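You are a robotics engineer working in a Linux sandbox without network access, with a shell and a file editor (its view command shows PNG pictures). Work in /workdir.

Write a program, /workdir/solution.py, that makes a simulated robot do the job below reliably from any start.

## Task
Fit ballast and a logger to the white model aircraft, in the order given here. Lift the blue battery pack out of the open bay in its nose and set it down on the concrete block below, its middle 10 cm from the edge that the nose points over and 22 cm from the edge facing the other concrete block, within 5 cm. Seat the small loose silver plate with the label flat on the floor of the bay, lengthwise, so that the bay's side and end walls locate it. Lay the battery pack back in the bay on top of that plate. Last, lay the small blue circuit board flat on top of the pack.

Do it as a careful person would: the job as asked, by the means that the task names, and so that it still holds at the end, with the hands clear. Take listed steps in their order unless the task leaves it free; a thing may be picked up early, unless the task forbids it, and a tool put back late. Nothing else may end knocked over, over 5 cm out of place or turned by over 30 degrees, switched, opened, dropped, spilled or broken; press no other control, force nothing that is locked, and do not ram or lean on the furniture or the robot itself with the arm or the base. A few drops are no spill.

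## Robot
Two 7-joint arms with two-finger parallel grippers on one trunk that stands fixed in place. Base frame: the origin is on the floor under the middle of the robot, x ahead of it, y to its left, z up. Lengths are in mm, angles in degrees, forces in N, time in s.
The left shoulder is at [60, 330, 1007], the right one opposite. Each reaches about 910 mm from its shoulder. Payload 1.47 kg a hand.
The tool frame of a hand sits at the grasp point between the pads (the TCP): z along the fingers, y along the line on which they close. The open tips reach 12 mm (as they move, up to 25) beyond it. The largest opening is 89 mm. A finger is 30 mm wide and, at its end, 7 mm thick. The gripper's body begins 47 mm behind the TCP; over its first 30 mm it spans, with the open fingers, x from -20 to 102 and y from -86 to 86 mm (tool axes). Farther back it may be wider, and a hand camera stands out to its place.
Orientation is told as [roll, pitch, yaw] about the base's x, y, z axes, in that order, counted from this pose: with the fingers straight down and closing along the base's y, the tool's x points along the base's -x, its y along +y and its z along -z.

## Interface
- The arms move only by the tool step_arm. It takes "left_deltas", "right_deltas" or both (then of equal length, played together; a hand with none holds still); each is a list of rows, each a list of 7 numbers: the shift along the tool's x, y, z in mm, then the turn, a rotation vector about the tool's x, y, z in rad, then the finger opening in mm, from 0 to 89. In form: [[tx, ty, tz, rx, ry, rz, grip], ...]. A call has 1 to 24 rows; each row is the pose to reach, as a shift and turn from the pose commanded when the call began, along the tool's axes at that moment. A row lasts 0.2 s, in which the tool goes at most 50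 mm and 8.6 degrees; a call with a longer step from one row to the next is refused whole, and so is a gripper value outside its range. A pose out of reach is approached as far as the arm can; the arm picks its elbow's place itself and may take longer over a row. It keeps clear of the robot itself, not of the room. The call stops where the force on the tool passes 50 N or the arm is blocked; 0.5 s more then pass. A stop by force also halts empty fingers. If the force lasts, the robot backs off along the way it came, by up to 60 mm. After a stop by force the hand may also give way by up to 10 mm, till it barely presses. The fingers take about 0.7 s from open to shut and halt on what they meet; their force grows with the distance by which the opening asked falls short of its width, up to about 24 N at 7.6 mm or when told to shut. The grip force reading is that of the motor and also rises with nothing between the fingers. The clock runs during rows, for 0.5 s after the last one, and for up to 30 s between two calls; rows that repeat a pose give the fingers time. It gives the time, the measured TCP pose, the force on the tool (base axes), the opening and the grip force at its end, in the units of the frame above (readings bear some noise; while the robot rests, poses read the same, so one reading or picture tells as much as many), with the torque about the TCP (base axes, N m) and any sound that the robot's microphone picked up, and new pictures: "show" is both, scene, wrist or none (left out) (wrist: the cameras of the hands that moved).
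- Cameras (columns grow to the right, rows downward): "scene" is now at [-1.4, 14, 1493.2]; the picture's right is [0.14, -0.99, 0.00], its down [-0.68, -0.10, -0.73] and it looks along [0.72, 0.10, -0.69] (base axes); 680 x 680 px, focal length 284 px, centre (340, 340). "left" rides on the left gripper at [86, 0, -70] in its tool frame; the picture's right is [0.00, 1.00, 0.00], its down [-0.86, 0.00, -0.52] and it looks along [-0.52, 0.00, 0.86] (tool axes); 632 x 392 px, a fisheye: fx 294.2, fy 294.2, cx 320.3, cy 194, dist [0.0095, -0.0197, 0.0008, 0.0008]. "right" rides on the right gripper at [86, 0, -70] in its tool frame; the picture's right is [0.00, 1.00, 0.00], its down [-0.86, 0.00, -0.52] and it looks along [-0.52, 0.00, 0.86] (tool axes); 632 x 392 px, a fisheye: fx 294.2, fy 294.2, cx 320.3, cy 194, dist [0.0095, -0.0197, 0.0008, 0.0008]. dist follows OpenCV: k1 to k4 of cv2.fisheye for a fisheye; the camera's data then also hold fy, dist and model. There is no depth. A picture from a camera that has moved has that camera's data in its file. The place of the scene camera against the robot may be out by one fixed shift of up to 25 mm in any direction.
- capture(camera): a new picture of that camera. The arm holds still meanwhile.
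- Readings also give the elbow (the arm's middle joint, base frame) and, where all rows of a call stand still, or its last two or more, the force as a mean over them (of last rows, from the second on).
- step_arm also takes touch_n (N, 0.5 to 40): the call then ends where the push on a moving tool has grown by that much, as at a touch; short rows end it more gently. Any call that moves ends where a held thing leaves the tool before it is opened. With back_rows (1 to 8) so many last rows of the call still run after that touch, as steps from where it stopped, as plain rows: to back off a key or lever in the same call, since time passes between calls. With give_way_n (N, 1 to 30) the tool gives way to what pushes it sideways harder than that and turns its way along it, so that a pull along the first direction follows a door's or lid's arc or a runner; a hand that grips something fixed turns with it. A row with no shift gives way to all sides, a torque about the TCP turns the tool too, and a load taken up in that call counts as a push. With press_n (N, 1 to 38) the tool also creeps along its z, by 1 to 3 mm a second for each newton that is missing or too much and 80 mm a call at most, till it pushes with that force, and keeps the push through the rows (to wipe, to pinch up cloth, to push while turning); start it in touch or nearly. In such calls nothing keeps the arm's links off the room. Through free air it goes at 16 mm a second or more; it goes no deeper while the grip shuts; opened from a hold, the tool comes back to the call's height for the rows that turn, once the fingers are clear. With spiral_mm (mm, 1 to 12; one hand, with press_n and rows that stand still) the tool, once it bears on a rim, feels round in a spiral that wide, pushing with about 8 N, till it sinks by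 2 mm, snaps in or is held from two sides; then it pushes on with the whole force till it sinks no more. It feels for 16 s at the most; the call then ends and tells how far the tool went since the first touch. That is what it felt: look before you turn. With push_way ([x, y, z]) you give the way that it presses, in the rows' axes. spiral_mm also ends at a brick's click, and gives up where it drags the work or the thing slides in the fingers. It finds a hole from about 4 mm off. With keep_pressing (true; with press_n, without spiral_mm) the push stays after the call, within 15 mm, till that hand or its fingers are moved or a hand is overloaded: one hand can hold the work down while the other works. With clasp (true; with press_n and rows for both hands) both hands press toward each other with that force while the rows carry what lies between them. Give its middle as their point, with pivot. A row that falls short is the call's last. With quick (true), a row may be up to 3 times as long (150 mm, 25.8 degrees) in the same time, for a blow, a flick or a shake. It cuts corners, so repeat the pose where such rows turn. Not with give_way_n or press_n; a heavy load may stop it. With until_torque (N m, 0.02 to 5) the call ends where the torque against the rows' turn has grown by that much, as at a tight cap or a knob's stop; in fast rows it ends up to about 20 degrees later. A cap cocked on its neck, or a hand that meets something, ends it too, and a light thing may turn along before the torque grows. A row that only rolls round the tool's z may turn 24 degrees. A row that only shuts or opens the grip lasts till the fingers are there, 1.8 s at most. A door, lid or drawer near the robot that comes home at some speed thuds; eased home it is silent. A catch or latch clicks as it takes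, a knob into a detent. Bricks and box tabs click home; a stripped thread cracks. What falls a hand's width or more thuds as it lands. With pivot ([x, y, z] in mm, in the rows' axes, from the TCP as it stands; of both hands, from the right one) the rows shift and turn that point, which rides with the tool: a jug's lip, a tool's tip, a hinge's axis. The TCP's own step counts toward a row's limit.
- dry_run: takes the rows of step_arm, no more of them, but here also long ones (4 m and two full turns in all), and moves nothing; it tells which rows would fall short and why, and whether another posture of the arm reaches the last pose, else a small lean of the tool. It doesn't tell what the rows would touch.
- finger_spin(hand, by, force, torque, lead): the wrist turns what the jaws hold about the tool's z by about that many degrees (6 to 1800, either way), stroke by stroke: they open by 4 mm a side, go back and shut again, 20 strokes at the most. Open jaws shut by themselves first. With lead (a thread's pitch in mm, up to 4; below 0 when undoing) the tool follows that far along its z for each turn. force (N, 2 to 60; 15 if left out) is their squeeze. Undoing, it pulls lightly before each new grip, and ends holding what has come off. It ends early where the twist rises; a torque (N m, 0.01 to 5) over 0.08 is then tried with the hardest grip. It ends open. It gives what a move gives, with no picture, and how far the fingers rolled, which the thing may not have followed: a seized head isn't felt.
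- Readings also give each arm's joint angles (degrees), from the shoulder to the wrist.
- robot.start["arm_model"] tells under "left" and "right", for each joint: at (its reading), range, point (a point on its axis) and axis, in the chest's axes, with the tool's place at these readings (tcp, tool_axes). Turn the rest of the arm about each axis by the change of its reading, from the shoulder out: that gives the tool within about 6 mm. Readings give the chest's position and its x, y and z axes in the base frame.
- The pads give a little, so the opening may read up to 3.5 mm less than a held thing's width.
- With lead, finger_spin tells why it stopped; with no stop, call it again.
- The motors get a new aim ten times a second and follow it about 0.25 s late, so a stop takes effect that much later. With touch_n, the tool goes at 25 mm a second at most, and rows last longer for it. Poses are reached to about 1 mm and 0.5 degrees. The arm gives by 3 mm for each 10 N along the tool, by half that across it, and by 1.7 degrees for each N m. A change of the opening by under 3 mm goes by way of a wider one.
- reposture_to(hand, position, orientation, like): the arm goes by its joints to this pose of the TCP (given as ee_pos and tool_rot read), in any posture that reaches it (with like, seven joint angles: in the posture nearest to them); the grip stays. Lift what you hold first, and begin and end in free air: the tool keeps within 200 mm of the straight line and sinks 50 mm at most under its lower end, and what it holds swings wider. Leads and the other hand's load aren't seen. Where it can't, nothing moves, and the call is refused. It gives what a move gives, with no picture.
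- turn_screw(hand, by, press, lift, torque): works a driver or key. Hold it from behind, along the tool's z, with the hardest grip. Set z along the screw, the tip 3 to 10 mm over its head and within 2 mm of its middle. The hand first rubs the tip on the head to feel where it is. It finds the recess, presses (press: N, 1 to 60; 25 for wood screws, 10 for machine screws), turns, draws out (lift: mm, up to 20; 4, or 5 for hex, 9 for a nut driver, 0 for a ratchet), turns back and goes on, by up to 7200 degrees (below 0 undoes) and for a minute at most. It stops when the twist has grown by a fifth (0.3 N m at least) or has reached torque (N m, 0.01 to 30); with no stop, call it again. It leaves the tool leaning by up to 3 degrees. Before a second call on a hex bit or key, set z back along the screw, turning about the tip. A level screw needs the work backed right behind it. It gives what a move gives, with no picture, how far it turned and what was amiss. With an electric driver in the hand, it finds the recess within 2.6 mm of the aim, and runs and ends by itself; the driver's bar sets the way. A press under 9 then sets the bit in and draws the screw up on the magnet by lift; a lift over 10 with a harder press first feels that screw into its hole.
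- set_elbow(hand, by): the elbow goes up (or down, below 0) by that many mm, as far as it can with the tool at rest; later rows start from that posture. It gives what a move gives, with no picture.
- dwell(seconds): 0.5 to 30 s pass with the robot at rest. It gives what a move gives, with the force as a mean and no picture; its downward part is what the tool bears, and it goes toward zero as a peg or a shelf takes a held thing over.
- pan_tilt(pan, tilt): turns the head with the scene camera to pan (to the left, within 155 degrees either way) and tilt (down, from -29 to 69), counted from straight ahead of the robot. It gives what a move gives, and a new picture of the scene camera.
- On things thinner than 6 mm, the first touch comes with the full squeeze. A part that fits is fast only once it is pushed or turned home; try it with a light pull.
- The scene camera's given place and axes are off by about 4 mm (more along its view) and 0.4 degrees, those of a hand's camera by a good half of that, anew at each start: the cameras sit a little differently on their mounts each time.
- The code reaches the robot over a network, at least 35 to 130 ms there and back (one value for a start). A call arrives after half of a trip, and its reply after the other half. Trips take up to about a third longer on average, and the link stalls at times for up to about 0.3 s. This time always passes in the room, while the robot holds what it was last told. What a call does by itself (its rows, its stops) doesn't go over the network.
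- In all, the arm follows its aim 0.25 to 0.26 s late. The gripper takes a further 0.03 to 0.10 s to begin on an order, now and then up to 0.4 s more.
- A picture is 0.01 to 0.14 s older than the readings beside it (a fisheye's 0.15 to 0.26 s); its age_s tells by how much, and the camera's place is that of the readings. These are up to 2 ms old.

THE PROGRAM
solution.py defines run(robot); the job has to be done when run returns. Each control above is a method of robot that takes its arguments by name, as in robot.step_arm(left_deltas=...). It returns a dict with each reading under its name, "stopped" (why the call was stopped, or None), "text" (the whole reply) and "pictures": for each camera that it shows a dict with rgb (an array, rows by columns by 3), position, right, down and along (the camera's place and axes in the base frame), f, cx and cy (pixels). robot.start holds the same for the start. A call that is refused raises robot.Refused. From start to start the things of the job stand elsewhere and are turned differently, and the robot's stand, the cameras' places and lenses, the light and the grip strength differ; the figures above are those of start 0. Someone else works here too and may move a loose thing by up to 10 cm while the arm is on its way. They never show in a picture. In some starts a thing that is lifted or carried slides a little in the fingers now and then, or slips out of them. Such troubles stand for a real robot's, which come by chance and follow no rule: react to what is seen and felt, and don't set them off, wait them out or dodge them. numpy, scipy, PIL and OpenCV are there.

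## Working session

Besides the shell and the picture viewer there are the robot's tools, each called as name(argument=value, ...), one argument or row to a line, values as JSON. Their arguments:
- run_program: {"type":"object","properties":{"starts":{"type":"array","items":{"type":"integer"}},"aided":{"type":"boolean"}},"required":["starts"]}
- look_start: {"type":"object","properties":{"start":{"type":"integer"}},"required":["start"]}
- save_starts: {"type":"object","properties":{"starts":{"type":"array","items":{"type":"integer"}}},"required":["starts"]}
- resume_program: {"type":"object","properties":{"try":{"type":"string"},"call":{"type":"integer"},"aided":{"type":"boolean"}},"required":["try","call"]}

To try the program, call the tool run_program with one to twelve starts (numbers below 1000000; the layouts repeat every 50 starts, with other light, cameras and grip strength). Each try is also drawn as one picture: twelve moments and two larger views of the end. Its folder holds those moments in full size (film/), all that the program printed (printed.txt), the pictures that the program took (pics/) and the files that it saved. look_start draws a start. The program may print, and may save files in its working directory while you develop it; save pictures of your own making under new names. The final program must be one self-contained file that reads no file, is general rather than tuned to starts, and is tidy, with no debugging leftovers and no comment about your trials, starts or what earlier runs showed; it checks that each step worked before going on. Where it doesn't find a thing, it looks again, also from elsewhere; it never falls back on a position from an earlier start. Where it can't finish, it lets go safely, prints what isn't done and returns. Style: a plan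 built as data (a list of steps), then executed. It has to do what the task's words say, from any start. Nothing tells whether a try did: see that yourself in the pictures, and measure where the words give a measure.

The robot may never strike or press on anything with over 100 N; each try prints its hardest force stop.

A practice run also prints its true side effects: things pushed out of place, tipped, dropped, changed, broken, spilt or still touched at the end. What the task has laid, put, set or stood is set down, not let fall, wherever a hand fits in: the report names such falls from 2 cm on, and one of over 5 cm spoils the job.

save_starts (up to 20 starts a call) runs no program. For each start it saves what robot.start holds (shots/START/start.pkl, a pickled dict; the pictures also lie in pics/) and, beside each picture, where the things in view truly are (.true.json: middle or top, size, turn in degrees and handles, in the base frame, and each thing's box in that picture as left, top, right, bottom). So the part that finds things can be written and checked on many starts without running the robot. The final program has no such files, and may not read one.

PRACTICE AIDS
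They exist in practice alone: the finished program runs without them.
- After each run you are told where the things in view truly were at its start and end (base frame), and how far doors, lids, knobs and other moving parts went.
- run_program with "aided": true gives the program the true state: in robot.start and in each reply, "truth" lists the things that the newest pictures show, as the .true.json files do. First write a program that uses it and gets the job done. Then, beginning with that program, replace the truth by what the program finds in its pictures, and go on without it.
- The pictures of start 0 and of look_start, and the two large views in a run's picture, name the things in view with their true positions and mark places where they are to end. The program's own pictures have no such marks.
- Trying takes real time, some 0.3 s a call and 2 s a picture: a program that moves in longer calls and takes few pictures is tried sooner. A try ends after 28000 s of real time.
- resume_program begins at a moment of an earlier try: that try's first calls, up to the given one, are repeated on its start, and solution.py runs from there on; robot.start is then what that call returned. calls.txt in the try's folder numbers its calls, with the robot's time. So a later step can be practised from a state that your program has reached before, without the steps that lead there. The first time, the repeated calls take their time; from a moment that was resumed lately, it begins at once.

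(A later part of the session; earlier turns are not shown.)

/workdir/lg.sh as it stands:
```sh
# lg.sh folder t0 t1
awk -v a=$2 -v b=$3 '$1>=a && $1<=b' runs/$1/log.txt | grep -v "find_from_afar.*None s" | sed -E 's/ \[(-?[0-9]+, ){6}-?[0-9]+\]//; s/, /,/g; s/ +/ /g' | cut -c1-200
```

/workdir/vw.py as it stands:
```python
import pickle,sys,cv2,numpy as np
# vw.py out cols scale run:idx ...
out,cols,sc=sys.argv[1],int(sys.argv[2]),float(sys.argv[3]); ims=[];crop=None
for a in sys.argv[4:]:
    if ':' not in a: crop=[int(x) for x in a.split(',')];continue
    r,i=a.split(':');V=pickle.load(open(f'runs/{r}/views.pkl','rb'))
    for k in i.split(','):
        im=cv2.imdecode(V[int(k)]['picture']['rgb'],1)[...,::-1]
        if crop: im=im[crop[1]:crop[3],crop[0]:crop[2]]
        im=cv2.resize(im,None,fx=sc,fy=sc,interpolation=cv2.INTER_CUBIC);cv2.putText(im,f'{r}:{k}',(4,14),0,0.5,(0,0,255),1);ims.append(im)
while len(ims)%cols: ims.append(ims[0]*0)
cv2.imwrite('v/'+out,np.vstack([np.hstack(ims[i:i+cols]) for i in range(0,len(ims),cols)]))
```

run_program(
  starts=[153,181,200,202,204,206,207,209,211,213,215,216],
)

```text
start 153: the program ran to its end; ended at 387 s after 199 calls; force stops 0; side effects: none; picture: runs/024_start153/film.png
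truly, at the start (base frame, mm): battery pack middle [593.0, 74.0, 1005.0], turned -124.0 degrees; concrete block top top [537.0, -14.0, 550.0], turned -135.0 degrees; shim middle [464.0, -40.0, 552.0], turned -160.0 degrees; aircraft battery bay top [593.0, 74.0, 994.0], turned -124.0 degrees; circuit board middle [510.0, -119.0, 554.0], turned 81.0 degrees; aircraft propeller middle [474.0, 163.0, 976.0], turned to -0.0 degrees (shut 0.0, open 360.0)
truly, at the end (base frame, mm): battery pack middle [591.0, 72.0, 1009.0], turned -125.0 degrees; concrete block top top [537.0, -14.0, 550.0], turned -135.0 degrees; aircraft battery bay top [593.0, 74.0, 994.0], turned -124.0 degrees; circuit board middle [588.0, 73.0, 1025.0], turned 146.0 degrees; aircraft propeller middle [474.0, 163.0, 976.0], turned to -0.0 degrees (shut 0.0, open 360.0); right wing middle [563.0, -395.0, 979.0], turned to 0.0 degrees (shut -5.0, open 5.0)
truly, parts that move: aircraft propeller turns from 0 (shut) to 360 (open) degrees: -0 at the start, -0 to -0 on the way, -0 at the end; right wing turns from -5 (shut) to 5 (open) degrees: 0 at the start, 0 to 0 on the way, 0 at the end; model aircraft slides from -6 (shut) to 6 (open) mm: -0 at the start, -0.2 to -0 on the way, -0.1 at the end; blue cooling blower speed dial turns from 0 (shut) to 100 (open) degrees: 0 at the start, 0 to 0 on the way, 0 at the end
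111.2 Setback: the load slipped out of the fingers
234.1 Setback: the load slipped out of the fingers

start 181: the program ran to its end; ended at 257 s after 140 calls; force stops 0; side effects: none; picture: runs/024_start181/film.png
truly, at the start (base frame, mm): battery pack middle [628.0, 109.0, 1005.0], turned -124.0 degrees; concrete block top top [573.0, 21.0, 550.0], turned -135.0 degrees; shim middle [511.0, 21.0, 552.0], turned -64.0 degrees; aircraft battery bay top [628.0, 109.0, 994.0], turned -124.0 degrees; circuit board middle [600.0, -51.0, 554.0], turned -37.0 degrees; aircraft propeller middle [509.0, 198.0, 976.0], turned to -0.0 degrees (shut 0.0, open 360.0); right wing middle [599.0, -360.0, 979.0], turned to 0.0 degrees (shut -5.0, open 5.0)
truly, at the end (base frame, mm): battery pack middle [627.0, 109.0, 1009.0], turned -124.0 degrees; concrete block top top [573.0, 21.0, 550.0], turned -135.0 degrees; aircraft battery bay top [628.0, 109.0, 994.0], turned -124.0 degrees; circuit board middle [625.0, 111.0, 1025.0], turned -34.0 degrees; aircraft propeller middle [509.0, 198.0, 976.0], turned to -0.0 degrees (shut 0.0, open 360.0); right wing middle [599.0, -360.0, 979.0], turned to 0.0 degrees (shut -5.0, open 5.0); right aileron middle [490.0, -657.0, 966.0], turned to -0.1 degrees (shut -20.0, open 20.0)
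truly, parts that move: aircraft propeller turns from 0 (shut) to 360 (open) degrees: -0 at the start, -0 to -0 on the way, -0 at the end; right wing turns from -5 (shut) to 5 (open) degrees: 0 at the start, 0 to 0 on the way, 0 at the end; right aileron turns from -20 (shut) to 20 (open) degrees: -0 at the start, -0.1 to -0 on the way, -0.1 at the end; model aircraft slides from -6 (shut) to 6 (open) mm: -0 at the start, -0.2 to -0 on the way, -0.1 at the end; blue cooling blower speed dial turns from 0 (shut) to 100 (open) degrees: 0 at the start, 0 to 0 on the way, 0 at the end
42.9 Setback: the load slipped out of the fingers
91.2 Setback: the load slipped out of the fingers
189.5 Setback: the load slipped out of the fingers

start 200: the program ran to its end; ended at 281 s after 144 calls; force stops 0; side effects: none; picture: runs/024_start200/film.png
truly, at the start (base frame, mm): battery pack middle [593.0, 74.0, 1005.0], turned -124.0 degrees; concrete block top top [537.0, -14.0, 550.0], turned -135.0 degrees; shim middle [490.0, -46.0, 552.0], turned 46.0 degrees; aircraft battery bay top [593.0, 74.0, 994.0], turned -124.0 degrees; circuit board middle [513.0, -104.0, 554.0], turned -141.0 degrees; aircraft propeller middle [474.0, 163.0, 976.0], turned to -0.0 degrees (shut 0.0, open 360.0)
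truly, at the end (base frame, mm): battery pack middle [591.0, 74.0, 1009.0], turned -124.0 degrees; concrete block top top [537.0, -14.0, 550.0], turned -135.0 degrees; aircraft battery bay top [593.0, 74.0, 994.0], turned -124.0 degrees; circuit board middle [591.0, 74.0, 1025.0], turned 146.0 degrees; aircraft propeller middle [474.0, 163.0, 976.0], turned to -0.0 degrees (shut 0.0, open 360.0); right wing middle [563.0, -395.0, 979.0], turned to 0.0 degrees (shut -5.0, open 5.0)
truly, parts that move: aircraft propeller turns from 0 (shut) to 360 (open) degrees: -0 at the start, -0 to -0 on the way, -0 at the end; right wing turns from -5 (shut) to 5 (open) degrees: 0 at the start, 0 to 0 on the way, 0 at the end; model aircraft slides from -6 (shut) to 6 (open) mm: -0 at the start, -0.2 to -0 on the way, -0.1 at the end; blue cooling blower speed dial turns from 0 (shut) to 100 (open) degrees: 0 at the start, 0 to 0 on the way, 0 at the end
83.0 Setback: the load slipped out of the fingers
184.7 Setback: the load slipped out of the fingers
246.7 Setback: the load slipped out of the fingers

start 202: the program ran to its end; ended at 208 s after 110 calls; force stops 0; side effects: none; picture: runs/024_start202/film.png
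truly, at the start (base frame, mm): battery pack middle [593.0, 145.0, 1005.0], turned -124.0 degrees; concrete block top top [537.0, 57.0, 550.0], turned -135.0 degrees; shim middle [482.0, 23.0, 552.0], turned 167.0 degrees; aircraft battery bay top [593.0, 145.0, 994.0], turned -124.0 degrees; circuit board middle [528.0, -39.0, 554.0], turned 139.0 degrees; aircraft propeller middle [474.0, 234.0, 976.0], turned to -0.0 degrees (shut 0.0, open 360.0)
truly, at the end (base frame, mm): battery pack middle [592.0, 146.0, 1009.0], turned -124.0 degrees; concrete block top top [537.0, 57.0, 550.0], turned -135.0 degrees; aircraft battery bay top [593.0, 145.0, 994.0], turned -124.0 degrees; circuit board middle [591.0, 147.0, 1025.0], turned 145.0 degrees; aircraft propeller middle [474.0, 234.0, 976.0], turned to -0.0 degrees (shut 0.0, open 360.0); right aileron middle [455.0, -622.0, 966.0], turned to -0.1 degrees (shut -20.0, open 20.0); right wing middle [563.0, -325.0, 979.0], turned to 0.0 degrees (shut -5.0, open 5.0)
truly, parts that move: aircraft propeller turns from 0 (shut) to 360 (open) degrees: -0 at the start, -0 to -0 on the way, -0 at the end; right aileron turns from -20 (shut) to 20 (open) degrees: -0 at the start, -0.1 to -0 on the way, -0.1 at the end; right wing turns from -5 (shut) to 5 (open) degrees: 0 at the start, 0 to 0 on the way, 0 at the end; model aircraft slides from -6 (shut) to 6 (open) mm: -0 at the start, -0.2 to -0 on the way, -0.1 at the end; blue cooling blower speed dial turns from 0 (shut) to 100 (open) degrees: 0 at the start, 0 to 0 on the way, 0 at the end

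start 204: the program ran to its end; ended at 213 s after 110 calls; force stops 0; side effects: none; picture: runs/024_start204/film.png
truly, at the start (base frame, mm): battery pack middle [628.0, 109.0, 1005.0], turned -124.0 degrees; concrete block top top [573.0, 21.0, 550.0], turned -135.0 degrees; shim middle [506.0, -9.0, 552.0], turned 159.0 degrees; aircraft battery bay top [628.0, 109.0, 994.0], turned -124.0 degrees; circuit board middle [566.0, -77.0, 554.0], turned 70.0 degrees; aircraft propeller middle [509.0, 198.0, 976.0], turned to -0.0 degrees (shut 0.0, open 360.0); right wing middle [599.0, -360.0, 979.0], turned to 0.0 degrees (shut -5.0, open 5.0)
truly, at the end (base frame, mm): battery pack middle [627.0, 110.0, 1009.0], turned -124.0 degrees; concrete block top top [573.0, 21.0, 550.0], turned -135.0 degrees; aircraft battery bay top [628.0, 109.0, 994.0], turned -124.0 degrees; circuit board middle [627.0, 110.0, 1025.0], turned -34.0 degrees; aircraft propeller middle [509.0, 198.0, 976.0], turned to -0.0 degrees (shut 0.0, open 360.0); right wing middle [599.0, -360.0, 979.0], turned to 0.0 degrees (shut -5.0, open 5.0); right aileron middle [490.0, -657.0, 966.0], turned to -0.1 degrees (shut -20.0, open 20.0)
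truly, parts that move: aircraft propeller turns from 0 (shut) to 360 (open) degrees: -0 at the start, -0 to -0 on the way, -0 at the end; right wing turns from -5 (shut) to 5 (open) degrees: 0 at the start, 0 to 0 on the way, 0 at the end; right aileron turns from -20 (shut) to 20 (open) degrees: -0 at the start, -0.1 to -0 on the way, -0.1 at the end; model aircraft slides from -6 (shut) to 6 (open) mm: -0 at the start, -0.2 to -0 on the way, -0.1 at the end; blue cooling blower speed dial turns from 0 (shut) to 100 (open) degrees: 0 at the start, 0 to 0 on the way, 0 at the end

start 206: the program ran to its end; ended at 211 s after 111 calls; force stops 0; side effects: none; picture: runs/024_start206/film.png
truly, at the start (base frame, mm): battery pack middle [557.0, 109.0, 1005.0], turned -124.0 degrees; concrete block top top [502.0, 21.0, 550.0], turned -135.0 degrees; shim middle [416.0, 26.0, 552.0], turned -172.0 degrees; aircraft battery bay top [557.0, 109.0, 994.0], turned -124.0 degrees; circuit board middle [475.0, -105.0, 554.0], turned -96.0 degrees; aircraft propeller middle [438.0, 198.0, 976.0], turned to -0.0 degrees (shut 0.0, open 360.0)
truly, at the end (base frame, mm): battery pack middle [557.0, 110.0, 1009.0], turned -124.0 degrees; concrete block top top [502.0, 21.0, 550.0], turned -135.0 degrees; aircraft battery bay top [557.0, 109.0, 994.0], turned -124.0 degrees; circuit board middle [555.0, 110.0, 1025.0], turned -34.0 degrees; aircraft propeller middle [438.0, 198.0, 976.0], turned to -0.0 degrees (shut 0.0, open 360.0); right wing middle [528.0, -360.0, 979.0], turned to 0.0 degrees (shut -5.0, open 5.0); right aileron middle [419.0, -657.0, 966.0], turned to -0.1 degrees (shut -20.0, open 20.0)
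truly, parts that move: aircraft propeller turns from 0 (shut) to 360 (open) degrees: -0 at the start, -0 to -0 on the way, -0 at the end; right wing turns from -5 (shut) to 5 (open) degrees: 0 at the start, 0 to 0 on the way, 0 at the end; right aileron turns from -20 (shut) to 20 (open) degrees: -0 at the start, -0.1 to -0 on the way, -0.1 at the end; model aircraft slides from -6 (shut) to 6 (open) mm: -0 at the start, -0.2 to -0 on the way, -0.1 at the end; blue cooling blower speed dial turns from 0 (shut) to 100 (open) degrees: 0 at the start, 0 to 0 on the way, 0 at the end

start 207: the program ran to its end; ended at 212 s after 112 calls; force stops 0; side effects: none; picture: runs/024_start207/film.png
truly, at the start (base frame, mm): battery pack middle [593.0, 74.0, 1005.0], turned -124.0 degrees; concrete block top top [537.0, -14.0, 550.0], turned -135.0 degrees; shim middle [427.0, -45.0, 552.0], turned -39.0 degrees; aircraft battery bay top [593.0, 74.0, 994.0], turned -124.0 degrees; circuit board middle [547.0, -72.0, 554.0], turned 47.0 degrees; aircraft propeller middle [474.0, 163.0, 976.0], turned to -0.0 degrees (shut 0.0, open 360.0); right wing middle [563.0, -396.0, 979.0], turned to 0.0 degrees (shut -5.0, open 5.0)
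truly, at the end (base frame, mm): battery pack middle [592.0, 75.0, 1009.0], turned -124.0 degrees; concrete block top top [537.0, -14.0, 550.0], turned -135.0 degrees; aircraft battery bay top [593.0, 74.0, 994.0], turned -124.0 degrees; circuit board middle [591.0, 74.0, 1025.0], turned -34.0 degrees; aircraft propeller middle [474.0, 163.0, 976.0], turned to -0.0 degrees (shut 0.0, open 360.0); right wing middle [563.0, -396.0, 979.0], turned to 0.0 degrees (shut -5.0, open 5.0); right aileron middle [454.0, -693.0, 966.0], turned to -0.1 degrees (shut -20.0, open 20.0)
truly, parts that move: aircraft propeller turns from 0 (shut) to 360 (open) degrees: -0 at the start, -0 to -0 on the way, -0 at the end; right wing turns from -5 (shut) to 5 (open) degrees: 0 at the start, 0 to 0 on the way, 0 at the end; right aileron turns from -20 (shut) to 20 (open) degrees: -0 at the start, -0.1 to -0 on the way, -0.1 at the end; model aircraft slides from -6 (shut) to 6 (open) mm: -0 at the start, -0.2 to -0 on the way, -0.1 at the end; blue cooling blower speed dial turns from 0 (shut) to 100 (open) degrees: 0 at the start, 0 to 0 on the way, 0 at the end

start 209: the program ran to its end; ended at 252 s after 130 calls; force stops 0; side effects: none; picture: runs/024_start209/film.png
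truly, at the start (base frame, mm): battery pack middle [628.0, 109.0, 1005.0], turned -124.0 degrees; concrete block top top [573.0, 21.0, 550.0], turned -135.0 degrees; shim middle [473.0, -27.0, 552.0], turned -58.0 degrees; aircraft battery bay top [628.0, 109.0, 994.0], turned -124.0 degrees; circuit board middle [520.0, 25.0, 554.0], turned 40.0 degrees; aircraft propeller middle [509.0, 198.0, 976.0], turned to -0.0 degrees (shut 0.0, open 360.0)
truly, at the end (base frame, mm): battery pack middle [628.0, 110.0, 1009.0], turned -124.0 degrees; concrete block top top [573.0, 21.0, 550.0], turned -135.0 degrees; aircraft battery bay top [628.0, 109.0, 994.0], turned -124.0 degrees; circuit board middle [628.0, 110.0, 1025.0], turned -34.0 degrees; aircraft propeller middle [509.0, 198.0, 976.0], turned to -0.0 degrees (shut 0.0, open 360.0); right wing middle [599.0, -360.0, 979.0], turned to 0.0 degrees (shut -5.0, open 5.0); right aileron middle [490.0, -657.0, 966.0], turned to -0.1 degrees (shut -20.0, open 20.0)
truly, parts that move: aircraft propeller turns from 0 (shut) to 360 (open) degrees: -0 at the start, -0 to -0 on the way, -0 at the end; right wing turns from -5 (shut) to 5 (open) degrees: 0 at the start, 0 to 0 on the way, 0 at the end; right aileron turns from -20 (shut) to 20 (open) degrees: -0 at the start, -0.1 to -0 on the way, -0.1 at the end; model aircraft slides from -6 (shut) to 6 (open) mm: -0 at the start, -0.2 to -0 on the way, -0.1 at the end; blue cooling blower speed dial turns from 0 (shut) to 100 (open) degrees: 0 at the start, 0 to 0 on the way, 0 at the end
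77.7 Setback: the fingers missed
179.4 Setback: the load slipped out of the fingers

start 211: the program ran to its end; ended at 250 s after 130 calls; force stops 0; side effects: none; picture: runs/024_start211/film.png
truly, at the start (base frame, mm): battery pack middle [593.0, 74.0, 1005.0], turned -124.0 degrees; concrete block top top [537.0, -14.0, 550.0], turned -135.0 degrees; shim middle [471.0, -93.0, 552.0], turned -48.0 degrees; aircraft battery bay top [593.0, 74.0, 994.0], turned -124.0 degrees; circuit board middle [488.0, -21.0, 554.0], turned 43.0 degrees; aircraft propeller middle [474.0, 163.0, 976.0], turned to -0.0 degrees (shut 0.0, open 360.0)
truly, at the end (base frame, mm): battery pack middle [590.0, 76.0, 1009.0], turned 56.0 degrees; concrete block top top [537.0, -14.0, 550.0], turned -135.0 degrees; aircraft battery bay top [593.0, 74.0, 994.0], turned -124.0 degrees; circuit board middle [590.0, 76.0, 1025.0], turned -34.0 degrees; aircraft propeller middle [474.0, 163.0, 976.0], turned to -0.0 degrees (shut 0.0, open 360.0); right wing middle [563.0, -395.0, 979.0], turned to 0.0 degrees (shut -5.0, open 5.0)
truly, parts that move: aircraft propeller turns from 0 (shut) to 360 (open) degrees: -0 at the start, -0 to -0 on the way, -0 at the end; right wing turns from -5 (shut) to 5 (open) degrees: 0 at the start, 0 to 0 on the way, 0 at the end; model aircraft slides from -6 (shut) to 6 (open) mm: -0 at the start, -0.2 to -0 on the way, -0.1 at the end; blue cooling blower speed dial turns from 0 (shut) to 100 (open) degrees: 0 at the start, 0 to 0 on the way, 0 at the end; right aileron turns from -20 (shut) to 20 (open) degrees: -0.1 at the start, -0.1 to -0.1 on the way, -0.1 at the end
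105.9 Setback: the load slipped out of the fingers
176.5 Setback: the load slipped out of the fingers

start 213: the program ran to its end; ended at 206 s after 110 calls; force stops 0; side effects: none; picture: runs/024_start213/film.png
truly, at the start (base frame, mm): battery pack middle [663.0, 145.0, 1005.0], turned -124.0 degrees; concrete block top top [608.0, 57.0, 550.0], turned -135.0 degrees; shim middle [511.0, 57.0, 552.0], turned 96.0 degrees; aircraft battery bay top [663.0, 145.0, 994.0], turned -124.0 degrees; circuit board middle [631.0, 4.0, 554.0], turned 106.0 degrees; aircraft propeller middle [544.0, 234.0, 976.0], turned to -0.0 degrees (shut 0.0, open 360.0); right wing middle [634.0, -325.0, 979.0], turned to 0.0 degrees (shut -5.0, open 5.0)
truly, at the end (base frame, mm): battery pack middle [662.0, 145.0, 1009.0], turned -124.0 degrees; concrete block top top [608.0, 57.0, 550.0], turned -135.0 degrees; aircraft battery bay top [663.0, 145.0, 994.0], turned -124.0 degrees; circuit board middle [661.0, 147.0, 1025.0], turned 145.0 degrees; aircraft propeller middle [544.0, 234.0, 976.0], turned to -0.0 degrees (shut 0.0, open 360.0); right wing middle [634.0, -325.0, 979.0], turned to 0.0 degrees (shut -5.0, open 5.0); right aileron middle [525.0, -622.0, 966.0], turned to -0.1 degrees (shut -20.0, open 20.0)
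truly, parts that move: aircraft propeller turns from 0 (shut) to 360 (open) degrees: -0 at the start, -0 to -0 on the way, -0 at the end; right wing turns from -5 (shut) to 5 (open) degrees: 0 at the start, 0 to 0 on the way, 0 at the end; right aileron turns from -20 (shut) to 20 (open) degrees: -0 at the start, -0.1 to -0 on the way, -0.1 at the end; model aircraft slides from -6 (shut) to 6 (open) mm: -0 at the start, -0.2 to -0 on the way, -0.1 at the end; blue cooling blower speed dial turns from 0 (shut) to 100 (open) degrees: 0 at the start, 0 to 0 on the way, 0 at the end

start 215: the program ran to its end; ended at 141 s after 64 calls; force stops 0; side effects: none; picture: runs/024_start215/film.png
truly, at the start (base frame, mm): battery pack middle [628.0, 39.0, 1005.0], turned -124.0 degrees; concrete block top top [573.0, -49.0, 550.0], turned -135.0 degrees; shim middle [590.0, 63.0, 552.0], turned 51.0 degrees; aircraft battery bay top [628.0, 39.0, 994.0], turned -124.0 degrees; circuit board middle [594.0, -100.0, 554.0], turned -143.0 degrees; aircraft propeller middle [509.0, 127.0, 976.0], turned to -0.0 degrees (shut 0.0, open 360.0)
truly, at the end (base frame, mm): battery pack middle [620.0, -40.0, 561.0], turned -140.0 degrees; concrete block top top [573.0, -49.0, 550.0], turned -135.0 degrees; shim middle [635.0, -4.0, 565.0], turned 40.0 degrees; aircraft battery bay top [628.0, 39.0, 995.0], turned -124.0 degrees; circuit board middle [594.0, -100.0, 554.0], turned -143.0 degrees; aircraft propeller middle [509.0, 127.0, 976.0], turned to -0.0 degrees (shut 0.0, open 360.0); right wing middle [599.0, -431.0, 979.0], turned to 0.0 degrees (shut -5.0, open 5.0)
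truly, parts that move: aircraft propeller turns from 0 (shut) to 360 (open) degrees: -0 at the start, -0 to -0 on the way, -0 at the end; right wing turns from -5 (shut) to 5 (open) degrees: 0 at the start, 0 to 0 on the way, 0 at the end; model aircraft slides from -6 (shut) to 6 (open) mm: -0 at the start, -0.2 to -0 on the way, 0 at the end; blue cooling blower speed dial turns from 0 (shut) to 100 (open) degrees: 0 at the start, 0 to 0 on the way, 0 at the end
139.0 Cannot go on: the plate is nowhere in sight
141.1 Not done: seat the plate on the floor of the bay; lay the battery pack on the plate; lay the circuit board on the pack; get the hand clear

start 216: the program ran to its end; ended at 302 s after 155 calls; force stops 0; side effects: none; picture: runs/024_start216/film.png
truly, at the start (base frame, mm): battery pack middle [557.0, 109.0, 1005.0], turned -124.0 degrees; concrete block top top [502.0, 21.0, 550.0], turned -135.0 degrees; shim middle [416.0, -38.0, 552.0], turned 127.0 degrees; aircraft battery bay top [557.0, 109.0, 994.0], turned -124.0 degrees; circuit board middle [479.0, -67.0, 554.0], turned -137.0 degrees; aircraft propeller middle [438.0, 198.0, 976.0], turned to -0.0 degrees (shut 0.0, open 360.0); right wing middle [528.0, -360.0, 979.0], turned to 0.0 degrees (shut -5.0, open 5.0)
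truly, at the end (base frame, mm): battery pack middle [557.0, 110.0, 1009.0], turned -124.0 degrees; concrete block top top [502.0, 21.0, 550.0], turned -135.0 degrees; aircraft battery bay top [557.0, 109.0, 994.0], turned -124.0 degrees; circuit board middle [556.0, 110.0, 1025.0], turned 145.0 degrees; aircraft propeller middle [438.0, 198.0, 976.0], turned to -0.0 degrees (shut 0.0, open 360.0); right wing middle [528.0, -360.0, 979.0], turned to 0.0 degrees (shut -5.0, open 5.0); right aileron middle [419.0, -657.0, 966.0], turned to -0.1 degrees (shut -20.0, open 20.0)
truly, parts that move: aircraft propeller turns from 0 (shut) to 360 (open) degrees: -0 at the start, -0 to -0 on the way, -0 at the end; right wing turns from -5 (shut) to 5 (open) degrees: 0 at the start, 0 to 0 on the way, 0 at the end; right aileron turns from -20 (shut) to 20 (open) degrees: -0 at the start, -0.1 to -0 on the way, -0.1 at the end; model aircraft slides from -6 (shut) to 6 (open) mm: -0 at the start, -0.2 to -0 on the way, -0.1 at the end; blue cooling blower speed dial turns from 0 (shut) to 100 (open) degrees: 0 at the start, 0 to 0 on the way, 0 at the end
47.0 Setback: the load slipped out of the fingers
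112.1 Setback: the load slipped out of the fingers
209.4 Setback: the load slipped out of the fingers
265.9 Setback: the load slipped out of the fingers
```

```bash
cd /workdir && sh lg.sh 024_start215 0 145 | grep -v " \. " | head -60; sh lg.sh 024_start215 60 95; grep -i "traceback\|not done\|cannot" v/m.txt | cut -c1-400
```

```text
 5.1 ## Done: bring the arms into their working postures
 6.8 find find_from_afar v 0 battery pack [631.0,37.6,995.4,-0.0,-0.0,-34.3] s 0.85 m 1.0
 11.0 find locate15 v 1 battery pack [627.7,38.5,1002.1,-0.1,-0.6,145.5] s 0.88 m 1.0
 11.0 calib [-0.3,0.5,2.0,0.0,0.1,0.1] 0.99
 13.4 find locate15 v 2 battery pack [627.6,39.1,1003.8,-0.1,-1.5,145.7] s 0.89 m 1.0
 13.4 ## Done: find the aircraft's bay
 16.5 find find_from_afar v 3 circuit board [597.7,-100.2,545.5,0.0,-0.0,36.8] s 0.78 m 1.0
 16.5 block [393.3,-84.2,541.0,0.0,0.0,133.7] 0.97 [621.4,-4.4,541.0,0.0,0.0,133.7]
 16.5 ## Done: find the concrete block
 21.4 find find_from_afar v 4 circuit board [595.8,-100.5,551.2,0.0,-0.0,36.4] s 0.89 m 1.0
 21.4 find survey_block230 v 4 plate [590.4,59.5,556.8,-0.4,0.0,51.2] s 0.96 m 0.78
 21.4 ## Done: see what lies on the block
 30.2 find locate15 v 5 battery pack [627.7,39.0,1003.9,0.0,-0.6,145.7] s 0.89 m 1.0
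 30.2 Grip(turn=0,lean=0,shift=0,width=30,gap=3,tips=8.6,over=2) ['PARKING']
 33.3 find hover15 v 6 battery pack [627.6,39.0,1004.4,0.0,0.5,145.7] s 0.89 m 1.0
 38.5 feel pick_up [627.7,38.9,1026.2,180.0,0.0,-34.3] err 0.6 xy [-1.5,-2.1]
 49.6 find check_hold v 7 battery pack [626.1,-12.6,590.2,-0.0,1.1,130.5] s 0.88 m 1.0
 53.0 feel set_down [626.6,-9.8,579.9,180.0,0.9,-49.1] err 3.6 xy [1.9,-1.1]
 59.9 find locate15 v 8 plate#1 [591.9,63.6,550.0,0.2,-0.4,51.0] s 0.81 m 1.0 [1.76,1.81]
 59.9 find locate15 v 8 circuit board [596.1,-100.4,549.2,0.5,-1.3,36.5] s 0.89 m 1.0
 59.9 find locate15 v 8 battery pack [630.2,-9.2,555.0,3.4,-0.4,131.3] s 0.8 m 1.0
 59.9 ## Done: set the battery pack down on the block
 63.3 find locate15 v 9 battery pack [630.1,-9.2,555.2,3.3,-0.3,131.2] s 0.81 m 1.0
 63.3 find locate15 v 9 circuit board [595.8,-100.5,550.3,0.9,-0.8,36.5] s 0.89 m 1.0
 63.3 find locate15 v 9 plate#1 [591.7,63.4,550.3,-0.3,-0.1,51.1] s 0.83 m 1.0 [1.76,1.83]
 63.3 Grip(turn=180,lean=10,shift=-7,width=30,gap=7,tips=0.0,over=2) ['HANDY_SPOT']
 69.2 find hover15 v 10 plate [589.6,62.3,547.5,-0.3,1.3,51.3] s 0.92 m 0.89
 69.2 Grip(turn=90,lean=15,shift=-7,width=60,gap=7,tips=0.0,over=2) ['ACROSS_PACK']
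 74.4 find hover15 v 11 plate [591.0,63.1,550.7,0.2,-0.6,50.9] s 0.94 m 0.98
 78.7 feel pick_up [592.3,62.1,571.0,180.0,-15.0,-39.1] err -0.1 xy [0.1,0.3]
 85.3 find check_hold v 12 plate [628.9,-11.3,592.5,-1.1,-0.2,41.5] s 0.92 m 0.86
 88.8 feel set_down [631.0,-11.2,597.9,179.9,-13.9,-49.0] err -1.7 xy [0.5,0.9]
 94.4 find locate15 v 13 battery pack None s 0.4 m None [0.4,0.23,0.25]
 94.4 find locate230 v 13 battery pack [621.4,-38.1,555.6,3.2,-0.8,130.7] s 0.72 m 0.9
 94.4 find locate15 v 13 circuit board [596.2,-100.1,550.2,1.5,-1.2,36.6] s 0.89 m 1.0
 94.4 find locate15 v 13 plate None s 0.56 m 0.52 [1.08,1.64]
 94.4 find locate230 v 13 plate None s 0.58 m 0.32 [0.9,1.76]
 105.2 find locate15 v 14 battery pack [620.5,-37.3,557.0,1.6,-0.9,131.1] s 0.72 m 0.85
 105.2 find locate15 v 14 circuit board [595.0,-99.6,551.5,-0.1,-0.8,36.4] s 0.82 m 1.0
 105.2 find locate15 v 14 plate None s 0.59 m 0.44 [1.03,1.33]
 105.2 find locate230 v 14 plate None s 0.62 m 0.44 [1.06,1.63]
 112.7 find locate15 v 15 battery pack [620.6,-40.3,557.9,0.4,4.4,130.0] s 0.78 m 0.89
 112.7 find locate15 v 15 circuit board [594.6,-101.1,552.6,-0.0,-0.0,36.4] s 0.91 m 1.0
 112.7 find locate15 v 15 plate None s 0.58 m 0.42 [1.0,1.71]
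 112.7 find locate230 v 15 plate None s 0.69 m 0.58 [1.27,1.72]
 119.6 find locate15 v 16 battery pack [620.4,-38.9,559.0,1.5,-0.7,130.8] s 0.73 m 0.84
 119.6 find locate15 v 16 circuit board [595.4,-100.1,551.9,0.1,-0.7,36.5] s 0.88 m 1.0
 119.6 find locate15 v 16 plate None s 0.6 m 0.45 [1.05,1.29]
 119.6 find locate230 v 16 plate None s 0.63 m 0.58 [1.21,1.74]
 128.0 find locate15 v 17 battery pack [624.8,-38.3,546.2,5.5,-1.3,130.6] s 0.7 m 0.84
 128.0 find locate15 v 17 circuit board [597.0,-100.6,551.1,2.3,-0.3,36.7] s 0.85 m 1.0
 128.0 find locate15 v 17 plate None s 0.57 m 0.44 [1.01,1.67]
 128.0 find locate230 v 17 plate None s 0.59 m 0.37 [0.96,1.63]
 136.7 find locate70 v 18 plate None s 0.68 m 0.34 [1.02]
 139.0 find locate70 v 19 plate None s 0.64 m 0.31 [0.95]
 139.0 ## Cannot go on: the plate is nowhere in sight
 141.1 ## Not done: seat the plate on the floor of the bay; lay the battery pack on the plate; lay the circuit board on the pack; get the hand clear
 62.3 . 32 l [488.8,-83.7,741.4] [-0.2,24.9,145.5] w 88.8 0.1 F [0.3,-0.2,0.1] 
 63.3 . 33 l [488.8,-83.7,741.3] [-0.2,24.9,145.5] w 88.8 0.1 F [0.1,-0.7,0.0] PIC 
 63.3 find locate15 v 9 battery pack [630.1,-9.2,555.2,3.3,-0.3,131.2] s 0.81 m 1.0
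 63.3 find locate15 v 9 circuit board [595.8,-100.5,550.3,0.9,-0.8,36.5] s 0.89 m 1.0
 63.3 find locate15 v 9 plate#1 [591.7,63.4,550.3,-0.3,-0.1,51.1] s 0.83 m 1.0 [1.76,1.83]
 63.3 Grip(turn=180,lean=10,shift=-7,width=30,gap=7,tips=0.0,over=2) ['HANDY_SPOT']
 68.2 . 34 l [593.0,67.4,614.6] [0.1,9.9,-128.8] w 43.3 0.0 F [-0.5,0.3,-0.3] 
 69.2 . 35 l [592.9,67.3,614.4] [0.1,9.9,-128.9] w 43.3 0.2 F [-0.4,-0.2,-1.3] PIC 
 69.2 find hover15 v 10 plate [589.6,62.3,547.5,-0.3,1.3,51.3] s 0.92 m 0.89
 69.2 Grip(turn=90,lean=15,shift=-7,width=60,gap=7,tips=0.0,over=2) ['ACROSS_PACK']
 73.5 . 36 l [591.8,59.5,615.8] [0.1,15.1,141.4] w 73.5 0.1 F [-1.2,-0.8,-0.2] 
 74.4 . 37 l [591.7,59.6,615.8] [0.1,15.1,141.4] w 73.5 0.0 F [0.5,0.0,-0.8] PIC 
 74.4 find hover15 v 11 plate [591.0,63.1,550.7,0.2,-0.6,50.9] s 0.94 m 0.98
 76.1 . 38 l [591.6,62.0,580.9] [0.2,15.0,141.0] w 73.5 0.1 F [-0.3,-0.5,0.0] 
 78.7 . 39 l [592.4,62.4,570.9] [0.1,15.0,141.0] w 73.5 0.3 F [-1.2,-0.3,0.4] T stopped in row 10 (left hand): touch
 78.7 feel pick_up [592.3,62.1,571.0,180.0,-15.0,-39.1] err -0.1 xy [0.1,0.3]
 79.4 . 40 l [592.4,62.3,573.0] [0.1,15.0,141.0] w 73.5 0.1 F [-0.7,0.0,0.6] 
 81.1 . 41 l [592.5,61.6,574.5] [-0.2,14.8,140.7] w 59.8 23.1 F [-0.5,-1.3,2.1] 
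 82.7 . 42 l [590.8,62.0,614.3] [-0.2,14.8,140.7] w 59.8 22.4 F [0.7,-0.3,-0.4] 
 84.3 . 43 l [630.0,-12.8,616.2] [-0.1,15.0,131.3] w 59.8 23.1 F [0.7,-0.7,-0.8] 
 85.3 . 44 l [630.0,-12.7,616.2] [-0.1,15.0,131.3] w 59.8 22.8 F [-0.4,0.3,0.0] PIC 
 85.3 find check_hold v 12 plate [628.9,-11.3,592.5,-1.1,-0.2,41.5] s 0.92 m 0.86
 86.3 . 45 l [631.3,-11.0,606.7] [0.2,14.0,131.4] w 59.8 22.8 F [-0.4,-0.1,0.3] 
 88.8 . 46 l [631.5,-10.3,596.2] [0.3,14.0,130.9] w 59.8 22.9 F [0.5,0.0,-0.1] T stopped in row 9 (left hand): touch
 88.8 feel set_down [631.0,-11.2,597.9,179.9,-13.9,-49.0] err -1.7 xy [0.5,0.9]
 90.1 . 47 l [631.6,-10.3,596.2] [0.3,14.0,130.9] w 64.3 0.1 F [-0.1,-0.1,0.2] 
 91.1 . 48 l [632.1,-9.0,616.0] [0.2,14.0,130.9] w 64.3 0.1 F [-1.0,-0.6,-0.1] 
 93.5 . 49 l [489.2,-84.5,741.8] [-0.1,24.9,145.7] w 88.6 0.0 F [-0.3,0.1,-0.3] 
 94.4 . 50 l [489.3,-84.6,741.4] [-0.1,24.8,145.6] w 88.6 0.1 F [-0.3,0.8,0.6] PIC 
 94.4 find locate15 v 13 battery pack None s 0.4 m None [0.4,0.23,0.25]
 94.4 find locate230 v 13 battery pack [621.4,-38.1,555.6,3.2,-0.8,130.7] s 0.72 m 0.9
 94.4 find locate15 v 13 circuit board [596.2,-100.1,550.2,1.5,-1.2,36.6] s 0.89 m 1.0
 94.4 find locate15 v 13 plate None s 0.56 m 0.52 [1.08,1.64]
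 94.4 find locate230 v 13 plate None s 0.58 m 0.32 [0.9,1.76]
FAIL 12 2 [699, 109] j4 35 cl 8 cpu 2.6 ba(0,10,0,3)>PARKIN pl(270,0,0,7)>ACROSS pl(270,0,0,7)>BAY_FL ba(0,10,0,7)>ON_PLA shove[-240. -105.] ci(0,10,-7,7)>ON_PAC [Setback: there is no way to grip the circuit board] [Not done: lay the circuit board on the pack; get t]
```

View /workdir/runs/024_start215/film.png

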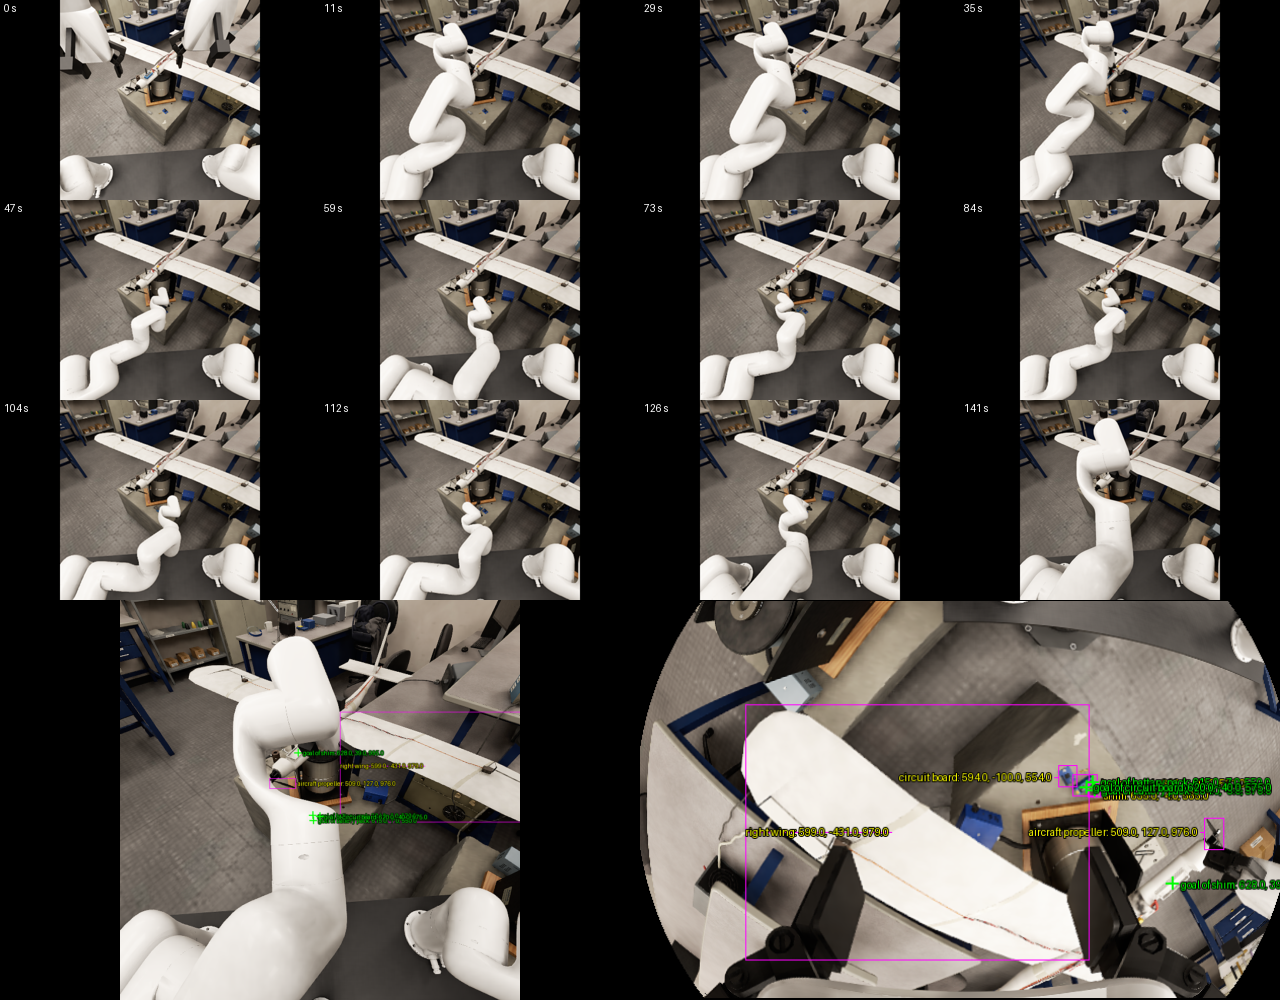

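```bash
cd /workdir && python3 vw.py a.png 2 1.15 024_start215:9,12,13,14,15,16
```

```text
(no output)
```

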